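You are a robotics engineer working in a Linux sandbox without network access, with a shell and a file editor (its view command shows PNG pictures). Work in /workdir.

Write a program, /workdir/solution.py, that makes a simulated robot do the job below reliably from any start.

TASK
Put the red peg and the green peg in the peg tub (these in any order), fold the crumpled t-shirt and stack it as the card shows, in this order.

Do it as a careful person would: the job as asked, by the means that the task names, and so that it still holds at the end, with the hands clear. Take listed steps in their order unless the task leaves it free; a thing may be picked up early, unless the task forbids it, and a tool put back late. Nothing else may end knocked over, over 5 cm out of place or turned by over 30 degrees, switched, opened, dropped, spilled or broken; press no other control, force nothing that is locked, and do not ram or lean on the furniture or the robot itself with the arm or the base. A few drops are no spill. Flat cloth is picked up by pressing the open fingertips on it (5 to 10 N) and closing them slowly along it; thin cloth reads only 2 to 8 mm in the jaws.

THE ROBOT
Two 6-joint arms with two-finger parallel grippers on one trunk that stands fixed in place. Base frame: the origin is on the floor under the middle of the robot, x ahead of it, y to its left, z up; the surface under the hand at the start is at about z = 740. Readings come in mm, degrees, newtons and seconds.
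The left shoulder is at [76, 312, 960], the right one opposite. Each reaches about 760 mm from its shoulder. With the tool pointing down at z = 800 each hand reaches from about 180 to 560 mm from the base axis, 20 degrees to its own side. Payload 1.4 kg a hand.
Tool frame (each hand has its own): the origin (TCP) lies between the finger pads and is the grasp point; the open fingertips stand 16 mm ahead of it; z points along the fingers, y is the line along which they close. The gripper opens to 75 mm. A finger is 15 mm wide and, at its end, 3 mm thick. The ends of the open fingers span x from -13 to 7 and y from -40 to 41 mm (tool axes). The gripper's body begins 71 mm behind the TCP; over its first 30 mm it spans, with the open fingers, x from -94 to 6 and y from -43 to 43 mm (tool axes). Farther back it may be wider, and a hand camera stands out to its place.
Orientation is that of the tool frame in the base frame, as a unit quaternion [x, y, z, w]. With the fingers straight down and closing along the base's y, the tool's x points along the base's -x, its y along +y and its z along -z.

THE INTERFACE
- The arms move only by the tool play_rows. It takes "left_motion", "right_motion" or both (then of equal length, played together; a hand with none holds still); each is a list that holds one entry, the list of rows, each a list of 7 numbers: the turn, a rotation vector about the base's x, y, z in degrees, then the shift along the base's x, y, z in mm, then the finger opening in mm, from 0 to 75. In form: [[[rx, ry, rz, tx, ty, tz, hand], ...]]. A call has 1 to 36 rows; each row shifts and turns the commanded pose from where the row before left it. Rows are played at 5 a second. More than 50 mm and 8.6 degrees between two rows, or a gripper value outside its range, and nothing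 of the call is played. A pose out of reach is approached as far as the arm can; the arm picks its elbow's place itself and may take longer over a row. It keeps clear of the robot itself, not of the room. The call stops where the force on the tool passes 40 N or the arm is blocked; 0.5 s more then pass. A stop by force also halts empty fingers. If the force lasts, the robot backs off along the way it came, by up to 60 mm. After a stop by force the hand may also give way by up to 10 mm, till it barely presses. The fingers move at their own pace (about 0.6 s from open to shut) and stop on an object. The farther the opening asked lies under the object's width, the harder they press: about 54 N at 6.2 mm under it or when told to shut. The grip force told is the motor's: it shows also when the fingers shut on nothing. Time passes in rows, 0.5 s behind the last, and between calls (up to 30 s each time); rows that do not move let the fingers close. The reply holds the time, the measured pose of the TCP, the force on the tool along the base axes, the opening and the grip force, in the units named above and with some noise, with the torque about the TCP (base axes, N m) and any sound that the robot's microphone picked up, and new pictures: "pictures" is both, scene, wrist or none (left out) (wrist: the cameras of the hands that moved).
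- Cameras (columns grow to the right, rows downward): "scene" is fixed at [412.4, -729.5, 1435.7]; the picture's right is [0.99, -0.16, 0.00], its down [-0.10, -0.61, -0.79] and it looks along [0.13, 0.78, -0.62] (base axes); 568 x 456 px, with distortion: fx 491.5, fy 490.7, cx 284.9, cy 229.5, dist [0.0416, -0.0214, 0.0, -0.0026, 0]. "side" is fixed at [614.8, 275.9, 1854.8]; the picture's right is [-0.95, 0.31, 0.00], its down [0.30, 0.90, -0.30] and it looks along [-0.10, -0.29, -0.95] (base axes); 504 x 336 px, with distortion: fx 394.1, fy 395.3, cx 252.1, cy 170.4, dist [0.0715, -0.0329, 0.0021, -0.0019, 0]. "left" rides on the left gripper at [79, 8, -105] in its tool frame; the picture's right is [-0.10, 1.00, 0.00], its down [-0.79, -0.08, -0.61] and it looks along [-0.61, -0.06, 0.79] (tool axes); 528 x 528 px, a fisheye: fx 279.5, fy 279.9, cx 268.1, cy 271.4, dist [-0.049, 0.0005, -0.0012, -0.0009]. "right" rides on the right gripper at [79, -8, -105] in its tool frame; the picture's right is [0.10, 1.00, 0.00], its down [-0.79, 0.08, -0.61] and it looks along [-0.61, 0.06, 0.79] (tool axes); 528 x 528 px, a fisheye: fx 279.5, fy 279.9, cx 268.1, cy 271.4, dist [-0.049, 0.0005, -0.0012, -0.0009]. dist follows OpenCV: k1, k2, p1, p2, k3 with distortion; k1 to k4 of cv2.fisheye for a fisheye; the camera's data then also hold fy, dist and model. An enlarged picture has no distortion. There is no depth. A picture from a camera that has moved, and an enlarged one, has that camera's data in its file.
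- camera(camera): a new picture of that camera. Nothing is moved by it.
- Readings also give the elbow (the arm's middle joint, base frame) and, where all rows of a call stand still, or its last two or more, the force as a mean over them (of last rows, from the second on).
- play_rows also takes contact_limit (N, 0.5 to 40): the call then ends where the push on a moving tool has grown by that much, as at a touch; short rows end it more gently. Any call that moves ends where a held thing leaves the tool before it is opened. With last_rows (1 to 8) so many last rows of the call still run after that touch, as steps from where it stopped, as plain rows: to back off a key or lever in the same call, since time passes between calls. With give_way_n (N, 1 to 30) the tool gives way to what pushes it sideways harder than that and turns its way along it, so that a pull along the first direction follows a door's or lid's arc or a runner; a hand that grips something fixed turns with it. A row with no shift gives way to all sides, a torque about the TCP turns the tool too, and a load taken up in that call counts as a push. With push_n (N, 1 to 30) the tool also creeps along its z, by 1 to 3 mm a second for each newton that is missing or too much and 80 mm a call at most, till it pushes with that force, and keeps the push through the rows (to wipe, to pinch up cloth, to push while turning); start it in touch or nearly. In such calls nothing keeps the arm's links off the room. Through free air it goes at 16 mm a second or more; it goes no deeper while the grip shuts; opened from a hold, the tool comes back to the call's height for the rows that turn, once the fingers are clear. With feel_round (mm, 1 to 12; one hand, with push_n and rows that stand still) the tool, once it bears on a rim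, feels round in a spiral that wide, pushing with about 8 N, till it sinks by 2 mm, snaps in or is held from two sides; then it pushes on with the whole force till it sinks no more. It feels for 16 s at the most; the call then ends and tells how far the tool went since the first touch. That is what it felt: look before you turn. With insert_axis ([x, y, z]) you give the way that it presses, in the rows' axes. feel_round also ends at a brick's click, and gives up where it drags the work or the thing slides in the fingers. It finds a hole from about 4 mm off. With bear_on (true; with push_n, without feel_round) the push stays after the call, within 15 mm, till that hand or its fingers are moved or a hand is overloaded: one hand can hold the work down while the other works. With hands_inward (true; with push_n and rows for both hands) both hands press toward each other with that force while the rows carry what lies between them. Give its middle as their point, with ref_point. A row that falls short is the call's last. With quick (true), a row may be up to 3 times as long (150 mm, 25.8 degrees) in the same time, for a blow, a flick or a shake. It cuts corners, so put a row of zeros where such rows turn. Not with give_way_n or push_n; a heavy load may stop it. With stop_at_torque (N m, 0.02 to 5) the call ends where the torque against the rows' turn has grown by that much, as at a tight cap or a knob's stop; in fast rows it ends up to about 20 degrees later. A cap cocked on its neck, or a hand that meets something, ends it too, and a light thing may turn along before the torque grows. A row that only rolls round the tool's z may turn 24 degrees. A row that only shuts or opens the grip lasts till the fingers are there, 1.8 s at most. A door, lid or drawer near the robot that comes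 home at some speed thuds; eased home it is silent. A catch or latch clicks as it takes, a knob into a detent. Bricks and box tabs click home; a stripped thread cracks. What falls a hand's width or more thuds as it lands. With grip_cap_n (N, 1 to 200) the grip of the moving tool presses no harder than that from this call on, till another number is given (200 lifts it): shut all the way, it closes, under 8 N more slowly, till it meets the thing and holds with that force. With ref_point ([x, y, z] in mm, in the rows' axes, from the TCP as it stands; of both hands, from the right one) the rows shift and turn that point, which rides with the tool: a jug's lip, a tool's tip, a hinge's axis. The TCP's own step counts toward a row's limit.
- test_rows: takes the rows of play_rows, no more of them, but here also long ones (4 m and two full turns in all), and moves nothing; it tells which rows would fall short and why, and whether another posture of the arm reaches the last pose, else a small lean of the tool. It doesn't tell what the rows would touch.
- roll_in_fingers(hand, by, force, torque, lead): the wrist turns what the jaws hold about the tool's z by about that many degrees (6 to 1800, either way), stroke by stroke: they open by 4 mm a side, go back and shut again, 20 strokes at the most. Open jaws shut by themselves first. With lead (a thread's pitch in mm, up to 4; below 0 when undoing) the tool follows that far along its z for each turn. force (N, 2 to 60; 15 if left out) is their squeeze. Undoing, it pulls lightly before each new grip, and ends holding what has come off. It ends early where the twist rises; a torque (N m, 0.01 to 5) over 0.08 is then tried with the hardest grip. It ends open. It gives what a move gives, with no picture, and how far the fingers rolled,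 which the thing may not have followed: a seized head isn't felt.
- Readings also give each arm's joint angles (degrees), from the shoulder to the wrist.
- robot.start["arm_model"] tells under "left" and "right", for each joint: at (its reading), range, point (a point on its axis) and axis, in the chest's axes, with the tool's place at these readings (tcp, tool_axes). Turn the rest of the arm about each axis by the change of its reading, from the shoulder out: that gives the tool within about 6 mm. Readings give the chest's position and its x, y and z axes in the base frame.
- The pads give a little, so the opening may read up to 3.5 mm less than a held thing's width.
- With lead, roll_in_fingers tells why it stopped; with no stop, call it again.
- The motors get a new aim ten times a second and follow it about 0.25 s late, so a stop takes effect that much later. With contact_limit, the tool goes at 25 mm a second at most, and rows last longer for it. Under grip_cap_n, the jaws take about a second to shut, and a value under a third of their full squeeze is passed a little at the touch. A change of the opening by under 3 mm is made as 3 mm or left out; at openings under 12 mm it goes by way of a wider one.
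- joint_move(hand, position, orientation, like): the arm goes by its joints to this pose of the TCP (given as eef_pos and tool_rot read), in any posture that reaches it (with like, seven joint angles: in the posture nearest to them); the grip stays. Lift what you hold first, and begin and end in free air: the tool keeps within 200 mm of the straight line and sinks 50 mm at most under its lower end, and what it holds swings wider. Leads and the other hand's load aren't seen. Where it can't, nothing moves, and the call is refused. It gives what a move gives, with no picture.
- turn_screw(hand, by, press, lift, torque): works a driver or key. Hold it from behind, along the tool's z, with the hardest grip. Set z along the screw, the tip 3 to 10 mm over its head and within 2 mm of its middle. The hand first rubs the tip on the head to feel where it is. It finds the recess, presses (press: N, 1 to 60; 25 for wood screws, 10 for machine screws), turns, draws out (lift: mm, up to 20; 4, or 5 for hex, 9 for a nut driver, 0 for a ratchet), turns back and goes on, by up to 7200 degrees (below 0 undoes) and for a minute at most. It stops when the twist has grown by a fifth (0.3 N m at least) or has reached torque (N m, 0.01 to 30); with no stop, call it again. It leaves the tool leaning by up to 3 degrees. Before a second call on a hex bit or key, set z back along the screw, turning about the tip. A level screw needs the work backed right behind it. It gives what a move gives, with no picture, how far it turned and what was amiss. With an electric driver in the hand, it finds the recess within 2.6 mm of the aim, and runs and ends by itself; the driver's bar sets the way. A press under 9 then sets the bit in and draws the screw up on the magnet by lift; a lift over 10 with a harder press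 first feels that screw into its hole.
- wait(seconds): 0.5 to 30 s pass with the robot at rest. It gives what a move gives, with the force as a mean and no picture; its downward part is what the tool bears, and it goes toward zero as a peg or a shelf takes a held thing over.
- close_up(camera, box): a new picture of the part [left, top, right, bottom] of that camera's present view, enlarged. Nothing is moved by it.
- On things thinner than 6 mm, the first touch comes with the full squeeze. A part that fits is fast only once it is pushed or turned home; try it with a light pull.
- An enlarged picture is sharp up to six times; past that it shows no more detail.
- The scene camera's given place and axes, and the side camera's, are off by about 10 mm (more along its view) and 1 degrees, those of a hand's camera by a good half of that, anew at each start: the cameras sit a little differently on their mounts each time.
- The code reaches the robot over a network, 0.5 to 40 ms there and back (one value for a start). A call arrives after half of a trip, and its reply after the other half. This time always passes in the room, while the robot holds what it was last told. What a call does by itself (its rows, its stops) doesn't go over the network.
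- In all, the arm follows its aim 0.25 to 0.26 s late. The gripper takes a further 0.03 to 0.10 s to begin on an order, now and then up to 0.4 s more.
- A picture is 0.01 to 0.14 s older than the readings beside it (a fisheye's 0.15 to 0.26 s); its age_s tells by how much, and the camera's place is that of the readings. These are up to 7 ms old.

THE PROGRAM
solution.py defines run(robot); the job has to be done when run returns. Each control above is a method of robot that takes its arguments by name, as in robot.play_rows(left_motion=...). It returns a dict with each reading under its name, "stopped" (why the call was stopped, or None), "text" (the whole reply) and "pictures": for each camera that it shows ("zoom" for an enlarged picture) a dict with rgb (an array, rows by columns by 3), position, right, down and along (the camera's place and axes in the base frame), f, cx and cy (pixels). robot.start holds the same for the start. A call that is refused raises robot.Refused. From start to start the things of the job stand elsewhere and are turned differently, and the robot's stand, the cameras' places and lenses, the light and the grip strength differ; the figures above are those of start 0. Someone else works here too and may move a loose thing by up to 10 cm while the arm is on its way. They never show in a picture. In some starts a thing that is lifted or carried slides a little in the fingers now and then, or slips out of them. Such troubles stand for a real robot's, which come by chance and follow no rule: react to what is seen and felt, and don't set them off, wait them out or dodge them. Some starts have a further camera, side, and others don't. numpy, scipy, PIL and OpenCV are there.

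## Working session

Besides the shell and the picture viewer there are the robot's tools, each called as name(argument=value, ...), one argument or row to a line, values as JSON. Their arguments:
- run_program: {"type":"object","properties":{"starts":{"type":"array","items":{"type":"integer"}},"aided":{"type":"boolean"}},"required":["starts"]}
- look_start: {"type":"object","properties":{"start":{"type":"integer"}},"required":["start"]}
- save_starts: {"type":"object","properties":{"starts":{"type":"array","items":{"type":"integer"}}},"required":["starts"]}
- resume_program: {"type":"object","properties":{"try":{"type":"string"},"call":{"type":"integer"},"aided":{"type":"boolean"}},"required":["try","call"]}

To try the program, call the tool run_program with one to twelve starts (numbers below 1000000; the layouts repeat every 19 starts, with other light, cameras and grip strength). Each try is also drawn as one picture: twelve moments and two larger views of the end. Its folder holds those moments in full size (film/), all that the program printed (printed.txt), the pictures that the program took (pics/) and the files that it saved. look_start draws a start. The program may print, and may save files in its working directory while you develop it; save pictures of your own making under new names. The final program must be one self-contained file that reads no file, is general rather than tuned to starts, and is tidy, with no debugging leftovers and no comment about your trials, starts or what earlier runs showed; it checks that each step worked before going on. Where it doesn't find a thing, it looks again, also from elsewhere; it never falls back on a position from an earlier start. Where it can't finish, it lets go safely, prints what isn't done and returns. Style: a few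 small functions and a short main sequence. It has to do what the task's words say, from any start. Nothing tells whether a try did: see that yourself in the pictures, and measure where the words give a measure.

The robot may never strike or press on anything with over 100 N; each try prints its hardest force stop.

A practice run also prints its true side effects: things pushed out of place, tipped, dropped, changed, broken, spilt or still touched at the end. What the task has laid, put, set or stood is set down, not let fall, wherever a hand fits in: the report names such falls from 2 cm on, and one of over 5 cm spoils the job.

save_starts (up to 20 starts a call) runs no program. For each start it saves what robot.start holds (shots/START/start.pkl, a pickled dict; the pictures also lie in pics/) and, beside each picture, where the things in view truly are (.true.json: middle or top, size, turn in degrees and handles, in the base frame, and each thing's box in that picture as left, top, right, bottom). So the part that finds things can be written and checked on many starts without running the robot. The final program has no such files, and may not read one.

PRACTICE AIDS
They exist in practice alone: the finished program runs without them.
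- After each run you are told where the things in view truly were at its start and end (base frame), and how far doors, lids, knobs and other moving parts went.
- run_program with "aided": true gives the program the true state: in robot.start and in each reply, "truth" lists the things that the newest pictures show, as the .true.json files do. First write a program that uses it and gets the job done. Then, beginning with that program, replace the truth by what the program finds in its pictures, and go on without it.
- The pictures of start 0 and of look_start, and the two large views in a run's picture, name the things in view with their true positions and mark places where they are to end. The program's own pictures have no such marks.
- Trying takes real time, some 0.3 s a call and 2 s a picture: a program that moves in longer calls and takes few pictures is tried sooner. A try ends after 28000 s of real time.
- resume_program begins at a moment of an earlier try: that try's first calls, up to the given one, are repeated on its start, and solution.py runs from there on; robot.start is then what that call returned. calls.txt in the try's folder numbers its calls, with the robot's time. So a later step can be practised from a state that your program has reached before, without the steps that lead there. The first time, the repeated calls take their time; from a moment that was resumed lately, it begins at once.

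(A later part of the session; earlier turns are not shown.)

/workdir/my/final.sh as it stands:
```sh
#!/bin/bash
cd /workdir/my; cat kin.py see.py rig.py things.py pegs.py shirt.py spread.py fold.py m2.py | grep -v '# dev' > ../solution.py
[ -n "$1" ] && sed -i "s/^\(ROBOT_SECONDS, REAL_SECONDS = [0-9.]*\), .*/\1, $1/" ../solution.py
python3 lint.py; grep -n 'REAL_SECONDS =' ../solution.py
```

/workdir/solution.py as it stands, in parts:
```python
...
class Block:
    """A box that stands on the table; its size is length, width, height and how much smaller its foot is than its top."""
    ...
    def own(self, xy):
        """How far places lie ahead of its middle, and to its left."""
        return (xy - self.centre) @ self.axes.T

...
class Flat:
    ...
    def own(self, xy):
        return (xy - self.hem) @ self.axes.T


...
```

run_program(
  starts=[51,52,53,54,55,56,57,58,59,60],
  aided=false,
)

```text
start 51: the program ran to its end; ended at 268 s after 155 calls; force stops 0; side effects: none; picture: runs/056_start51/film.png
truly, at the start (base frame, mm): red peg middle [458.0, 167.0, 747.0], turned -80.0 degrees; peg tub top [564.0, 155.0, 744.0], turned -69.0 degrees; green peg middle [591.0, -87.0, 747.0], turned 108.0 degrees; yellow t-shirt middle [398.0, -207.0, 768.0], its own corners (two of the hem, then the upper outer ends) [[356.0, -245.0, 741.0], [347.0, -129.0, 742.0], [340.0, -133.0, 742.0], [430.0, -249.0, 741.0]], the middle of its top edge [471.0, -187.0, 745.0], 19% lying open; folded yellow t-shirt middle [278.0, 148.0, 771.0], turned -89.0 degrees; folded yellow t-shirt middle [289.0, 140.0, 750.0], turned -92.0 degrees
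truly, at the end (base frame, mm): red peg middle [552.0, 169.0, 751.0], turned 87.0 degrees; peg tub top [564.0, 155.0, 744.0], turned -69.0 degrees; green peg middle [586.0, 145.0, 751.0], turned -96.0 degrees; yellow t-shirt middle [283.0, 150.0, 793.0], its own corners (two of the hem, then the upper outer ends) [[343.0, 189.0, 784.0], [343.0, 63.0, 783.0], [356.0, 160.0, 791.0], [319.0, 123.0, 797.0]], the middle of its top edge [399.0, 141.0, 757.0], 30% lying open; folded yellow t-shirt middle [278.0, 148.0, 771.0], turned -89.0 degrees; folded yellow t-shirt middle [289.0, 140.0, 750.0], turned -92.0 degrees; peg tub middle [564.0, 155.0, 762.0], turned -69.0 degrees
Done.

start 52: the program ran to its end; ended at 396 s after 229 calls; force stops 0; side effects: none; picture: runs/056_start52/film.png
truly, at the start (base frame, mm): red peg middle [543.0, 275.0, 747.0], turned -105.0 degrees; peg tub top [651.0, 265.0, 744.0], turned -113.0 degrees; green peg middle [620.0, 32.0, 747.0], turned 142.0 degrees; yellow t-shirt middle [484.0, -160.0, 768.0], its own corners (two of the hem, then the upper outer ends) [[450.0, -205.0, 741.0], [418.0, -94.0, 742.0], [412.0, -99.0, 742.0], [524.0, -194.0, 741.0]], the middle of its top edge [551.0, -126.0, 745.0], 19% lying open; folded yellow t-shirt middle [336.0, 216.0, 771.0], turned -89.0 degrees; folded yellow t-shirt middle [347.0, 208.0, 750.0], turned -91.0 degrees
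truly, at the end (base frame, mm): red peg middle [652.0, 281.0, 751.0], turned -156.0 degrees; peg tub top [651.0, 265.0, 744.0], turned -113.0 degrees; green peg middle [647.0, 247.0, 751.0], turned -158.0 degrees; yellow t-shirt middle [339.0, -349.0, 752.0], its own corners (two of the hem, then the upper outer ends) [[502.0, -489.0, 755.0], [280.0, -600.0, 753.0], [351.0, -337.0, 741.0], [420.0, -189.0, 741.0]], the middle of its top edge [266.0, -175.0, 742.0], 56% lying open; folded yellow t-shirt middle [336.0, 216.0, 771.0], turned -89.0 degrees; folded yellow t-shirt middle [347.0, 208.0, 750.0], turned -91.0 degrees
Not done: the t-shirt isn't folded and stacked.

start 53: the program ran to its end; ended at 477 s after 280 calls; force stops 0; side effects: none; picture: runs/056_start53/film.png
truly, at the start (base frame, mm): red peg middle [566.0, 199.0, 747.0], turned -28.0 degrees; peg tub top [617.0, 52.0, 744.0], turned -87.0 degrees; green peg middle [383.0, -14.0, 747.0], turned 146.0 degrees; yellow t-shirt middle [438.0, -199.0, 768.0], its own corners (two of the hem, then the upper outer ends) [[401.0, -241.0, 741.0], [377.0, -128.0, 742.0], [371.0, -133.0, 742.0], [475.0, -236.0, 741.0]], the middle of its top edge [507.0, -170.0, 745.0], 19% lying open; folded yellow t-shirt middle [295.0, 176.0, 771.0], turned -98.0 degrees; folded yellow t-shirt middle [304.0, 161.0, 750.0], turned -101.0 degrees; peg tub middle [617.0, 52.0, 762.0], turned -87.0 degrees
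truly, at the end (base frame, mm): red peg middle [619.0, 69.0, 751.0], turned -50.0 degrees; peg tub top [617.0, 52.0, 744.0], turned -87.0 degrees; green peg middle [623.0, 31.0, 751.0], turned 123.0 degrees; yellow t-shirt middle [290.0, 190.0, 792.0], its own corners (two of the hem, then the upper outer ends) [[361.0, 181.0, 790.0], [386.0, 136.0, 789.0], [331.0, 217.0, 793.0], [285.0, 142.0, 794.0]], the middle of its top edge [398.0, 177.0, 783.0], 28% lying open; folded yellow t-shirt middle [295.0, 176.0, 771.0], turned -98.0 degrees; folded yellow t-shirt middle [304.0, 161.0, 750.0], turned -101.0 degrees
Done.

start 54: the program ran to its end; ended at 388 s after 213 calls; force stops 0; side effects: none; picture: runs/056_start54/film.png
truly, at the start (base frame, mm): red peg middle [516.0, 502.0, 747.0], turned -102.0 degrees; peg tub top [601.0, 369.0, 744.0], turned -85.0 degrees; green peg middle [550.0, 220.0, 747.0], turned -38.0 degrees; yellow t-shirt middle [496.0, 47.0, 768.0], its own corners (two of the hem, then the upper outer ends) [[495.0, -10.0, 741.0], [404.0, 62.0, 742.0], [402.0, 55.0, 742.0], [548.0, 42.0, 741.0]], the middle of its top edge [531.0, 113.0, 745.0], 19% lying open; folded yellow t-shirt middle [335.0, 381.0, 771.0], turned -87.0 degrees; folded yellow t-shirt middle [348.0, 375.0, 750.0], turned -89.0 degrees
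truly, at the end (base frame, mm): red peg middle [607.0, 388.0, 751.0], turned 81.0 degrees; peg tub top [601.0, 369.0, 744.0], turned -85.0 degrees; green peg middle [617.0, 350.0, 751.0], turned -109.0 degrees; yellow t-shirt middle [345.0, -405.0, 748.0], its own corners (two of the hem, then the upper outer ends) [[408.0, -346.0, 742.0], [239.0, -162.0, 743.0], [542.0, -303.0, 744.0], [234.0, -650.0, 756.0]], the middle of its top edge [428.0, -535.0, 742.0], 62% lying open; folded yellow t-shirt middle [335.0, 381.0, 771.0], turned -87.0 degrees; folded yellow t-shirt middle [348.0, 375.0, 750.0], turned -89.0 degrees; peg tub middle [601.0, 369.0, 762.0], turned -85.0 degrees
Not done: the t-shirt isn't folded and stacked.

start 55: the program ran to its end; ended at 268 s after 160 calls; force stops 0; side effects: none; picture: runs/056_start55/film.png
truly, at the start (base frame, mm): red peg middle [552.0, 112.0, 747.0], turned -114.0 degrees; peg tub top [583.0, -26.0, 744.0], turned -28.0 degrees; green peg middle [567.0, 277.0, 747.0], turned 164.0 degrees; yellow t-shirt middle [463.0, -197.0, 768.0], its own corners (two of the hem, then the upper outer ends) [[438.0, -247.0, 741.0], [386.0, -144.0, 742.0], [382.0, -150.0, 742.0], [508.0, -224.0, 741.0]], the middle of its top edge [523.0, -152.0, 745.0], 19% lying open; folded yellow t-shirt middle [313.0, 180.0, 771.0], turned -88.0 degrees; folded yellow t-shirt middle [324.0, 173.0, 750.0], turned -91.0 degrees; peg tub middle [583.0, -26.0, 762.0], turned -28.0 degrees
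truly, at the end (base frame, mm): red peg middle [569.0, -21.0, 751.0], turned 152.0 degrees; peg tub top [583.0, -26.0, 744.0], turned -28.0 degrees; green peg middle [601.0, -39.0, 767.0], turned 144.0 degrees; yellow t-shirt middle [300.0, 187.0, 792.0], its own corners (two of the hem, then the upper outer ends) [[378.0, 257.0, 791.0], [400.0, 130.0, 789.0], [341.0, 246.0, 799.0], [302.0, 162.0, 791.0]], the middle of its top edge [409.0, 191.0, 783.0], 30% lying open; folded yellow t-shirt middle [313.0, 180.0, 771.0], turned -88.0 degrees; folded yellow t-shirt middle [324.0, 173.0, 750.0], turned -91.0 degrees
Done.

start 56: the program ran to its end; ended at 260 s after 156 calls; force stops 0; side effects: none; picture: runs/056_start56/film.png
truly, at the start (base frame, mm): red peg middle [522.0, 191.0, 747.0], turned 64.0 degrees; peg tub top [669.0, 175.0, 744.0], turned -83.0 degrees; green peg middle [620.0, -22.0, 747.0], turned -67.0 degrees; yellow t-shirt middle [403.0, -144.0, 768.0], its own corners (two of the hem, then the upper outer ends) [[401.0, -200.0, 741.0], [311.0, -127.0, 742.0], [309.0, -134.0, 742.0], [455.0, -149.0, 741.0]], the middle of its top edge [438.0, -77.0, 745.0], 19% lying open; folded yellow t-shirt middle [337.0, 170.0, 771.0], turned -91.0 degrees; folded yellow t-shirt middle [347.0, 161.0, 750.0], turned -93.0 degrees
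truly, at the end (base frame, mm): red peg middle [669.0, 192.0, 751.0], turned -23.0 degrees; peg tub top [669.0, 175.0, 744.0], turned -83.0 degrees; green peg middle [676.0, 157.0, 751.0], turned -22.0 degrees; yellow t-shirt middle [318.0, 170.0, 792.0], its own corners (two of the hem, then the upper outer ends) [[407.0, 216.0, 790.0], [404.0, 113.0, 789.0], [366.0, 220.0, 791.0], [321.0, 139.0, 794.0]], the middle of its top edge [431.0, 155.0, 783.0], 29% lying open; folded yellow t-shirt middle [337.0, 170.0, 771.0], turned -91.0 degrees; folded yellow t-shirt middle [347.0, 161.0, 750.0], turned -93.0 degrees
Done.

start 57: the program ran to its end; ended at 288 s after 170 calls; force stops 0; side effects: none; picture: runs/056_start57/film.png
truly, at the start (base frame, mm): red peg middle [528.0, 279.0, 747.0], turned -81.0 degrees; peg tub top [612.0, 145.0, 744.0], turned -69.0 degrees; green peg middle [588.0, 2.0, 747.0], turned -97.0 degrees; yellow t-shirt middle [423.0, -103.0, 768.0], its own corners (two of the hem, then the upper outer ends) [[411.0, -158.0, 741.0], [335.0, -71.0, 742.0], [332.0, -78.0, 742.0], [473.0, -118.0, 741.0]], the middle of its top edge [469.0, -44.0, 745.0], 19% lying open; folded yellow t-shirt middle [338.0, 155.0, 771.0], turned -91.0 degrees; folded yellow t-shirt middle [348.0, 145.0, 750.0], turned -93.0 degrees
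truly, at the end (base frame, mm): red peg middle [602.0, 161.0, 751.0], turned -42.0 degrees; peg tub top [612.0, 145.0, 744.0], turned -69.0 degrees; green peg middle [615.0, 124.0, 751.0], turned -39.0 degrees; yellow t-shirt middle [334.0, 156.0, 792.0], its own corners (two of the hem, then the upper outer ends) [[423.0, 207.0, 790.0], [420.0, 126.0, 788.0], [388.0, 204.0, 795.0], [336.0, 129.0, 794.0]], the middle of its top edge [448.0, 149.0, 783.0], 31% lying open; folded yellow t-shirt middle [338.0, 155.0, 771.0], turned -91.0 degrees; folded yellow t-shirt middle [348.0, 145.0, 750.0], turned -93.0 degrees
Done.

start 58: the program ran to its end; ended at 363 s after 212 calls; force stops 0; side effects: none; picture: runs/056_start58/film.png
truly, at the start (base frame, mm): red peg middle [544.0, 384.0, 747.0], turned 161.0 degrees; peg tub top [602.0, 241.0, 744.0], turned -93.0 degrees; green peg middle [524.0, 64.0, 747.0], turned -139.0 degrees; yellow t-shirt middle [431.0, -85.0, 768.0], its own corners (two of the hem, then the upper outer ends) [[399.0, -131.0, 741.0], [363.0, -20.0, 742.0], [358.0, -26.0, 742.0], [472.0, -118.0, 741.0]], the middle of its top edge [497.0, -49.0, 745.0], 19% lying open; folded yellow t-shirt middle [289.0, 263.0, 771.0], turned -81.0 degrees; folded yellow t-shirt middle [303.0, 264.0, 750.0], turned -83.0 degrees
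truly, at the end (base frame, mm): red peg middle [600.0, 252.0, 751.0], turned -73.0 degrees; peg tub top [602.0, 241.0, 744.0], turned -93.0 degrees; green peg middle [587.0, 227.0, 751.0], turned 107.0 degrees; yellow t-shirt middle [284.0, 265.0, 794.0], its own corners (two of the hem, then the upper outer ends) [[336.0, 343.0, 790.0], [377.0, 197.0, 783.0], [339.0, 289.0, 790.0], [298.0, 228.0, 796.0]], the middle of its top edge [356.0, 258.0, 783.0], 28% lying open; folded yellow t-shirt middle [289.0, 264.0, 771.0], turned -81.0 degrees; folded yellow t-shirt middle [303.0, 264.0, 750.0], turned -83.0 degrees; peg tub middle [602.0, 241.0, 762.0], turned -93.0 degrees
Not done: the t-shirt is folded, but doesn't lie neatly on the pile.

start 59: the program ran to its end; ended at 392 s after 225 calls; force stops 0; side effects: none; picture: runs/056_start59/film.png
truly, at the start (base frame, mm): red peg middle [480.0, 167.0, 747.0], turned -90.0 degrees; peg tub top [523.0, 34.0, 744.0], turned -121.0 degrees; green peg middle [539.0, 221.0, 747.0], turned -96.0 degrees; yellow t-shirt middle [417.0, -168.0, 768.0], its own corners (two of the hem, then the upper outer ends) [[378.0, -209.0, 741.0], [358.0, -96.0, 742.0], [352.0, -100.0, 742.0], [452.0, -206.0, 741.0]], the middle of its top edge [487.0, -141.0, 745.0], 19% lying open; folded yellow t-shirt middle [280.0, 123.0, 771.0], turned -87.0 degrees; folded yellow t-shirt middle [293.0, 118.0, 750.0], turned -90.0 degrees; peg tub middle [523.0, 34.0, 762.0], turned -121.0 degrees
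truly, at the end (base frame, mm): red peg middle [524.0, 54.0, 751.0], turned -133.0 degrees; peg tub top [523.0, 34.0, 744.0], turned -121.0 degrees; green peg middle [521.0, 24.0, 751.0], turned 50.0 degrees; yellow t-shirt middle [347.0, -383.0, 750.0], its own corners (two of the hem, then the upper outer ends) [[254.0, -160.0, 754.0], [366.0, -301.0, 748.0], [317.0, -648.0, 756.0], [403.0, -196.0, 750.0]], the middle of its top edge [303.0, -428.0, 764.0], 44% lying open; folded yellow t-shirt middle [280.0, 123.0, 771.0], turned -87.0 degrees; folded yellow t-shirt middle [293.0, 118.0, 750.0], turned -90.0 degrees; peg tub middle [523.0, 34.0, 762.0], turned -121.0 degrees
Not done: the t-shirt isn't folded and stacked.

start 60: the program ran to its end; ended at 381 s after 219 calls; force stops 0; side effects: none; picture: runs/056_start60/film.png
truly, at the start (base frame, mm): red peg middle [661.0, 269.0, 747.0], turned 1.0 degrees; peg tub top [607.0, 151.0, 744.0], turned -76.0 degrees; green peg middle [460.0, -35.0, 747.0], turned -133.0 degrees; yellow t-shirt middle [430.0, -224.0, 768.0], its own corners (two of the hem, then the upper outer ends) [[395.0, -268.0, 741.0], [365.0, -157.0, 742.0], [359.0, -162.0, 742.0], [469.0, -259.0, 741.0]], the middle of its top edge [497.0, -191.0, 745.0], 19% lying open; folded yellow t-shirt middle [336.0, 130.0, 771.0], turned -87.0 degrees; folded yellow t-shirt middle [349.0, 125.0, 750.0], turned -89.0 degrees; peg tub middle [607.0, 151.0, 762.0], turned -76.0 degrees
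truly, at the end (base frame, mm): red peg middle [610.0, 170.0, 751.0], turned -55.0 degrees; peg tub top [607.0, 151.0, 744.0], turned -76.0 degrees; green peg middle [611.0, 133.0, 751.0], turned -46.0 degrees; yellow t-shirt middle [297.0, -432.0, 749.0], its own corners (two of the hem, then the upper outer ends) [[258.0, -148.0, 752.0], [453.0, -329.0, 753.0], [375.0, -630.0, 747.0], [243.0, -500.0, 751.0]], the middle of its top edge [338.0, -587.0, 746.0], 49% lying open; folded yellow t-shirt middle [336.0, 130.0, 771.0], turned -87.0 degrees; folded yellow t-shirt middle [349.0, 125.0, 750.0], turned -89.0 degrees; peg tub middle [607.0, 151.0, 762.0], turned -76.0 degrees
Not done: the t-shirt isn't folded and stacked.
```

```bash
cd /workdir; my/final.sh; diff my/old/solution_056.py solution.py; python3 - <<'E'
import glob
from PIL import Image
ims=[]
for s in (51,53,55,56,57,58):
    f=sorted(glob.glob('runs/056_start%d/pics/*_left.png'%s))[-1]
    ims.append(Image.open(f).convert('RGB').crop((90,110,450,470)).resize((520,520),Image.LANCZOS))
o=Image.new('RGB',(1560,1040))
for i,m in enumerate(ims): o.paste(m,(520*(i%3),520*(i//3)))
o.save('my/a.png')
E
ls runs/056_start51/film | tail -4
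```

```text
unused: []
lines 1185
326:ROBOT_SECONDS, REAL_SECONDS = 2400.0, 22000.0
326c326
< ROBOT_SECONDS, REAL_SECONDS = 2400.0, 2700.0
---
> ROBOT_SECONDS, REAL_SECONDS = 2400.0, 22000.0
08_176s.png
09_196s.png
10_233s.png
11_268s.png
```

View /workdir/my/a.png

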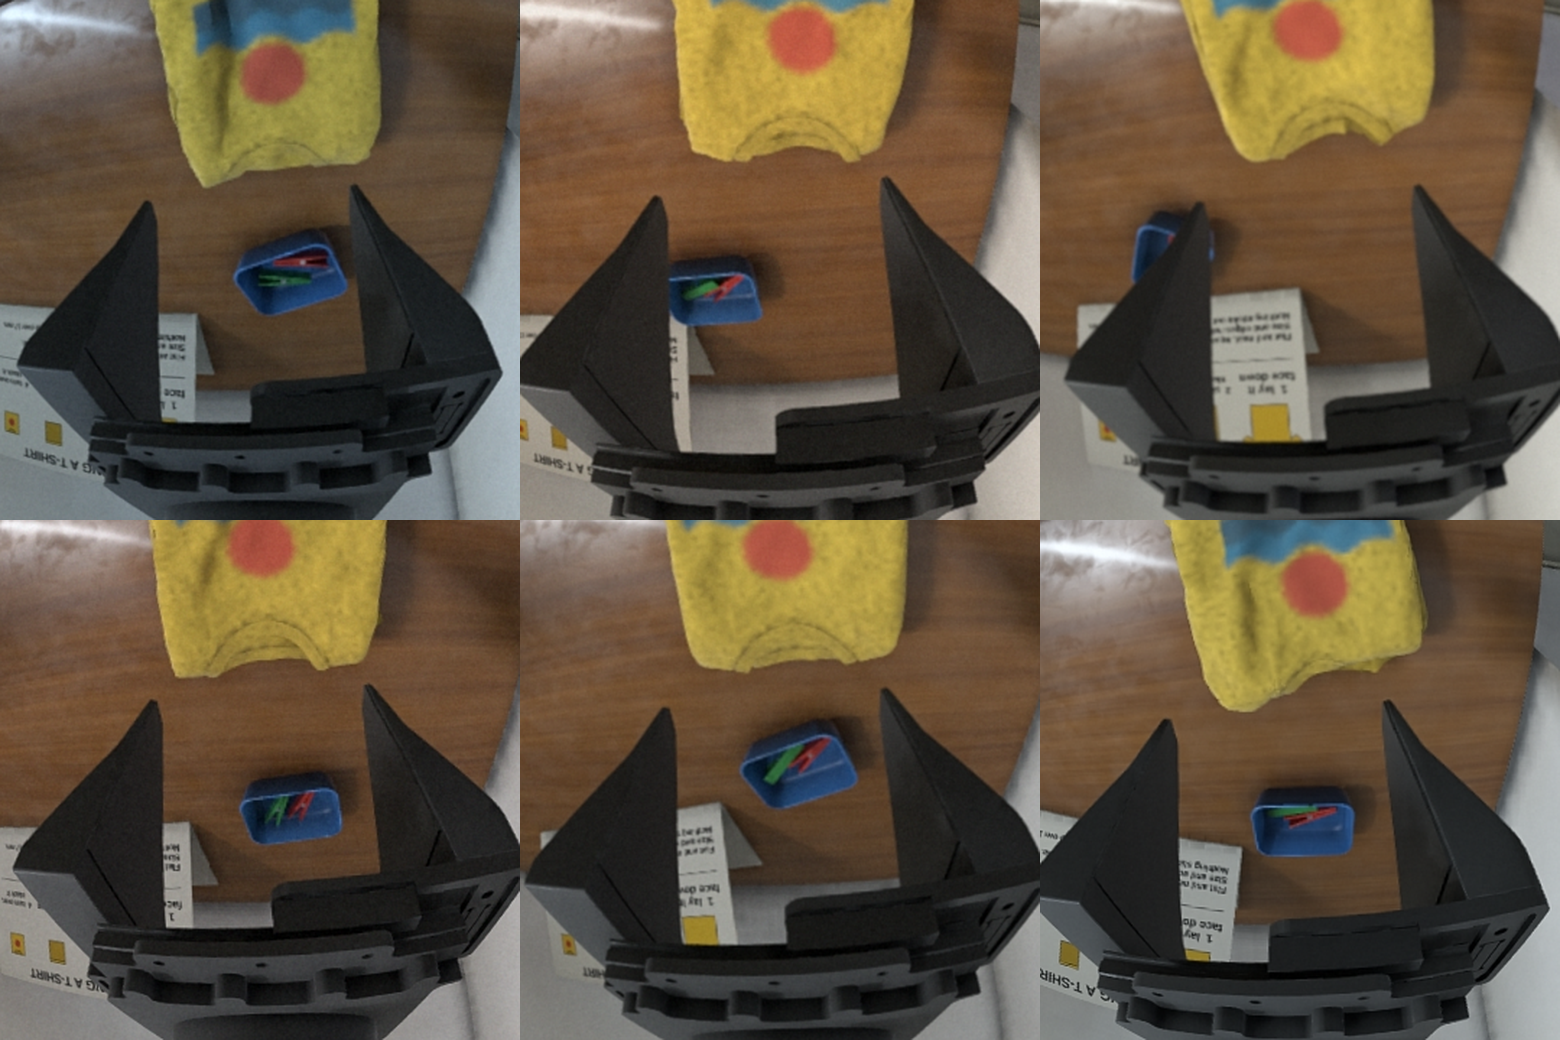

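View /workdir/runs/056_start51/film.png

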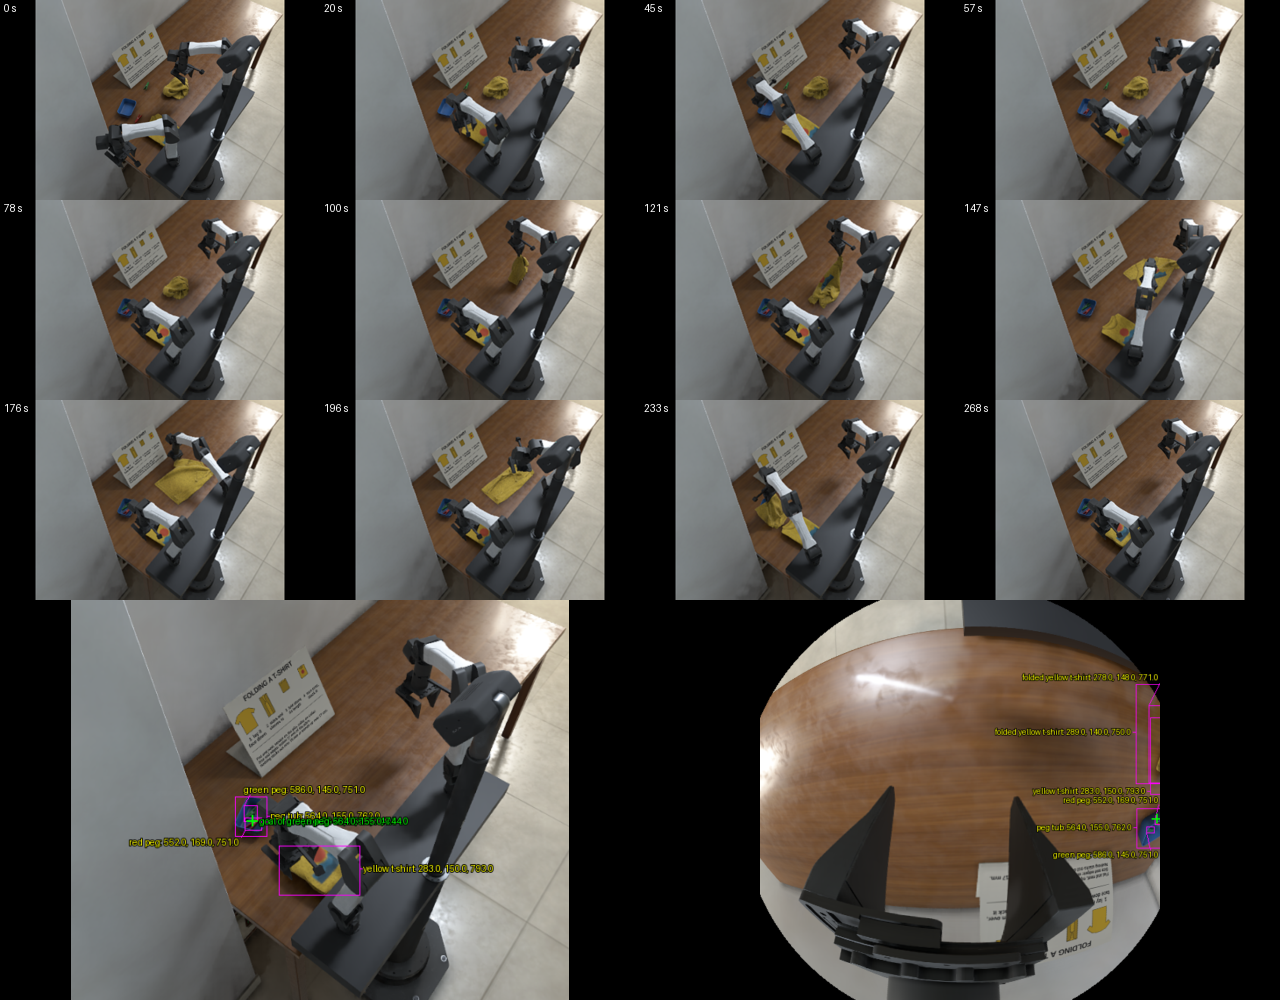

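```bash
cd /workdir; python3 - <<'E'
import glob,json,numpy as np,cv2
from PIL import Image
import solution as S
T={51:((278,148,1),(283,150),(399,141,757)),53:((295,176,-8),(290,190),(398,177,783)),55:((313,180,2),(300,187),(409,191,783)),56:((337,170,-1),(318,170),(431,155,783)),57:((338,155,-1),(334,156),(448,149,783)),58:((289,264,9),(284,265),(356,258,783))}
o=Image.new('RGB',(1500,1000))
for i,(s,(p,m,n)) in enumerate(T.items()):
    b=S.Block(p[:2],p[2],S.PILE); print(s,'middle',b.own(np.array(m)).round(),'neck',b.own(np.array(n[:2])).round(),n[2])
    f=sorted(glob.glob('runs/056_start%d/pics/*_left.png'%s))[-1]
    o.paste(Image.open(f).convert('RGB').crop((130,0,410,280)).resize((500,500),Image.LANCZOS),(500*(i%3),500*(i//3)))
o.save('my/a.png')
E
grep -c '# dev' solution.py; python3 -c "import solution; print(solution.REAL_SECONDS, solution.run)"
```

```text
51 middle [5. 2.] neck [121.  -9.] 757
53 middle [-7. 13.] neck [102.  15.] 783
55 middle [-13.   7.] neck [96.  8.] 783
56 middle [-19.  -0.] neck [ 94. -13.] 783
57 middle [-4.  1.] neck [110.  -4.] 783
58 middle [-5.  2.] neck [ 65. -16.] 783
0
22000.0 <function run at 0x7f927feab060>
```

View /workdir/my/a.png

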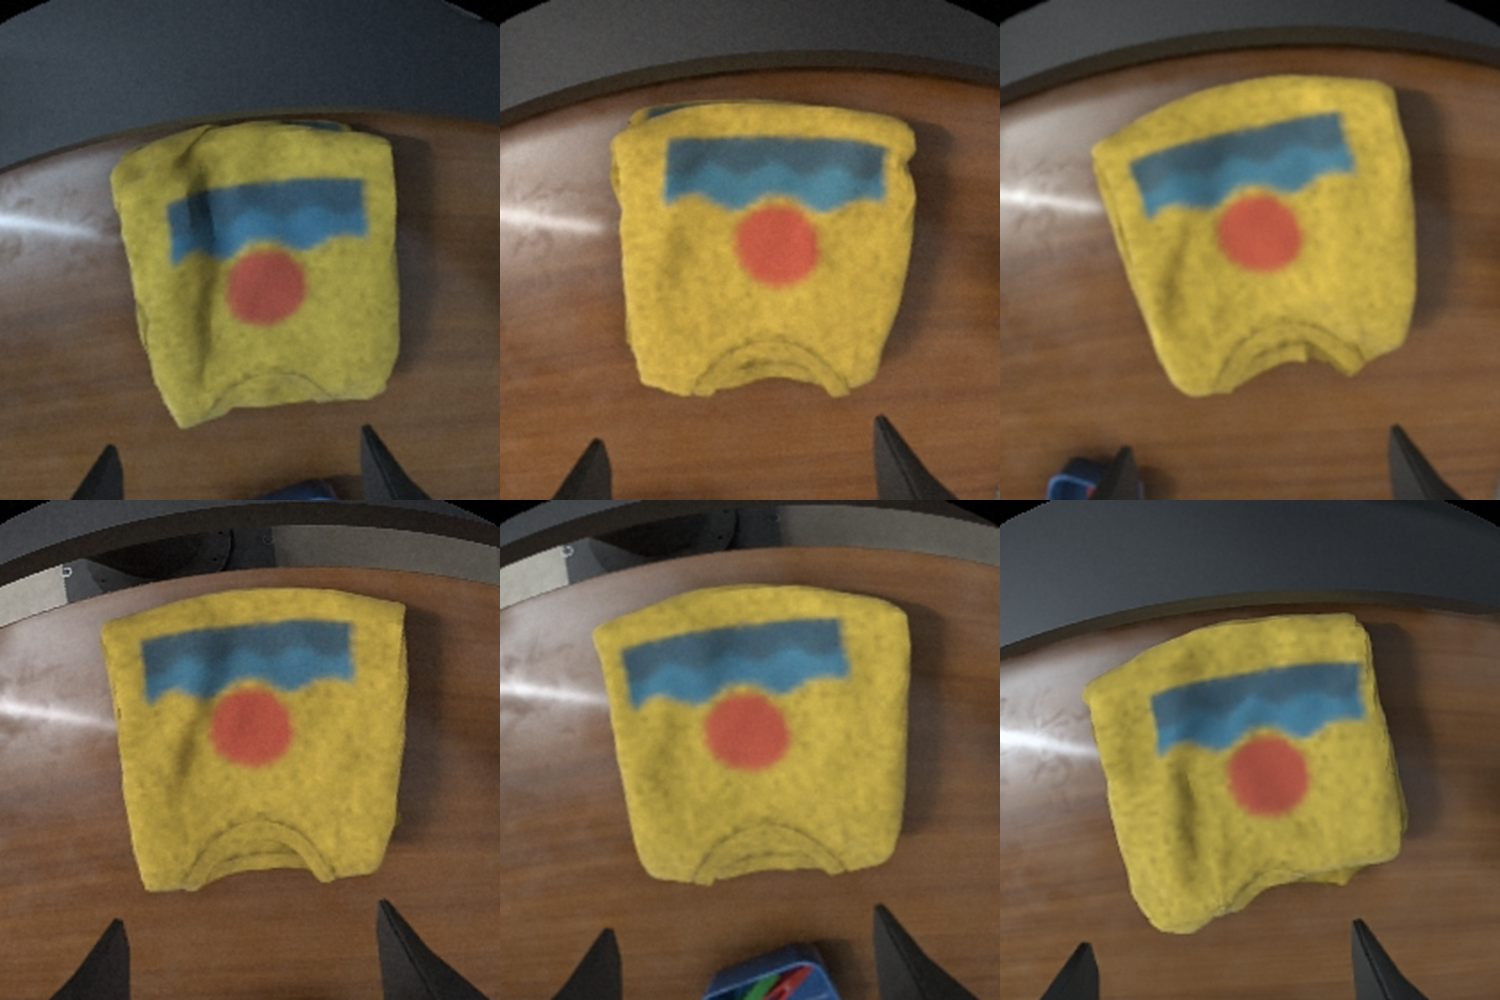

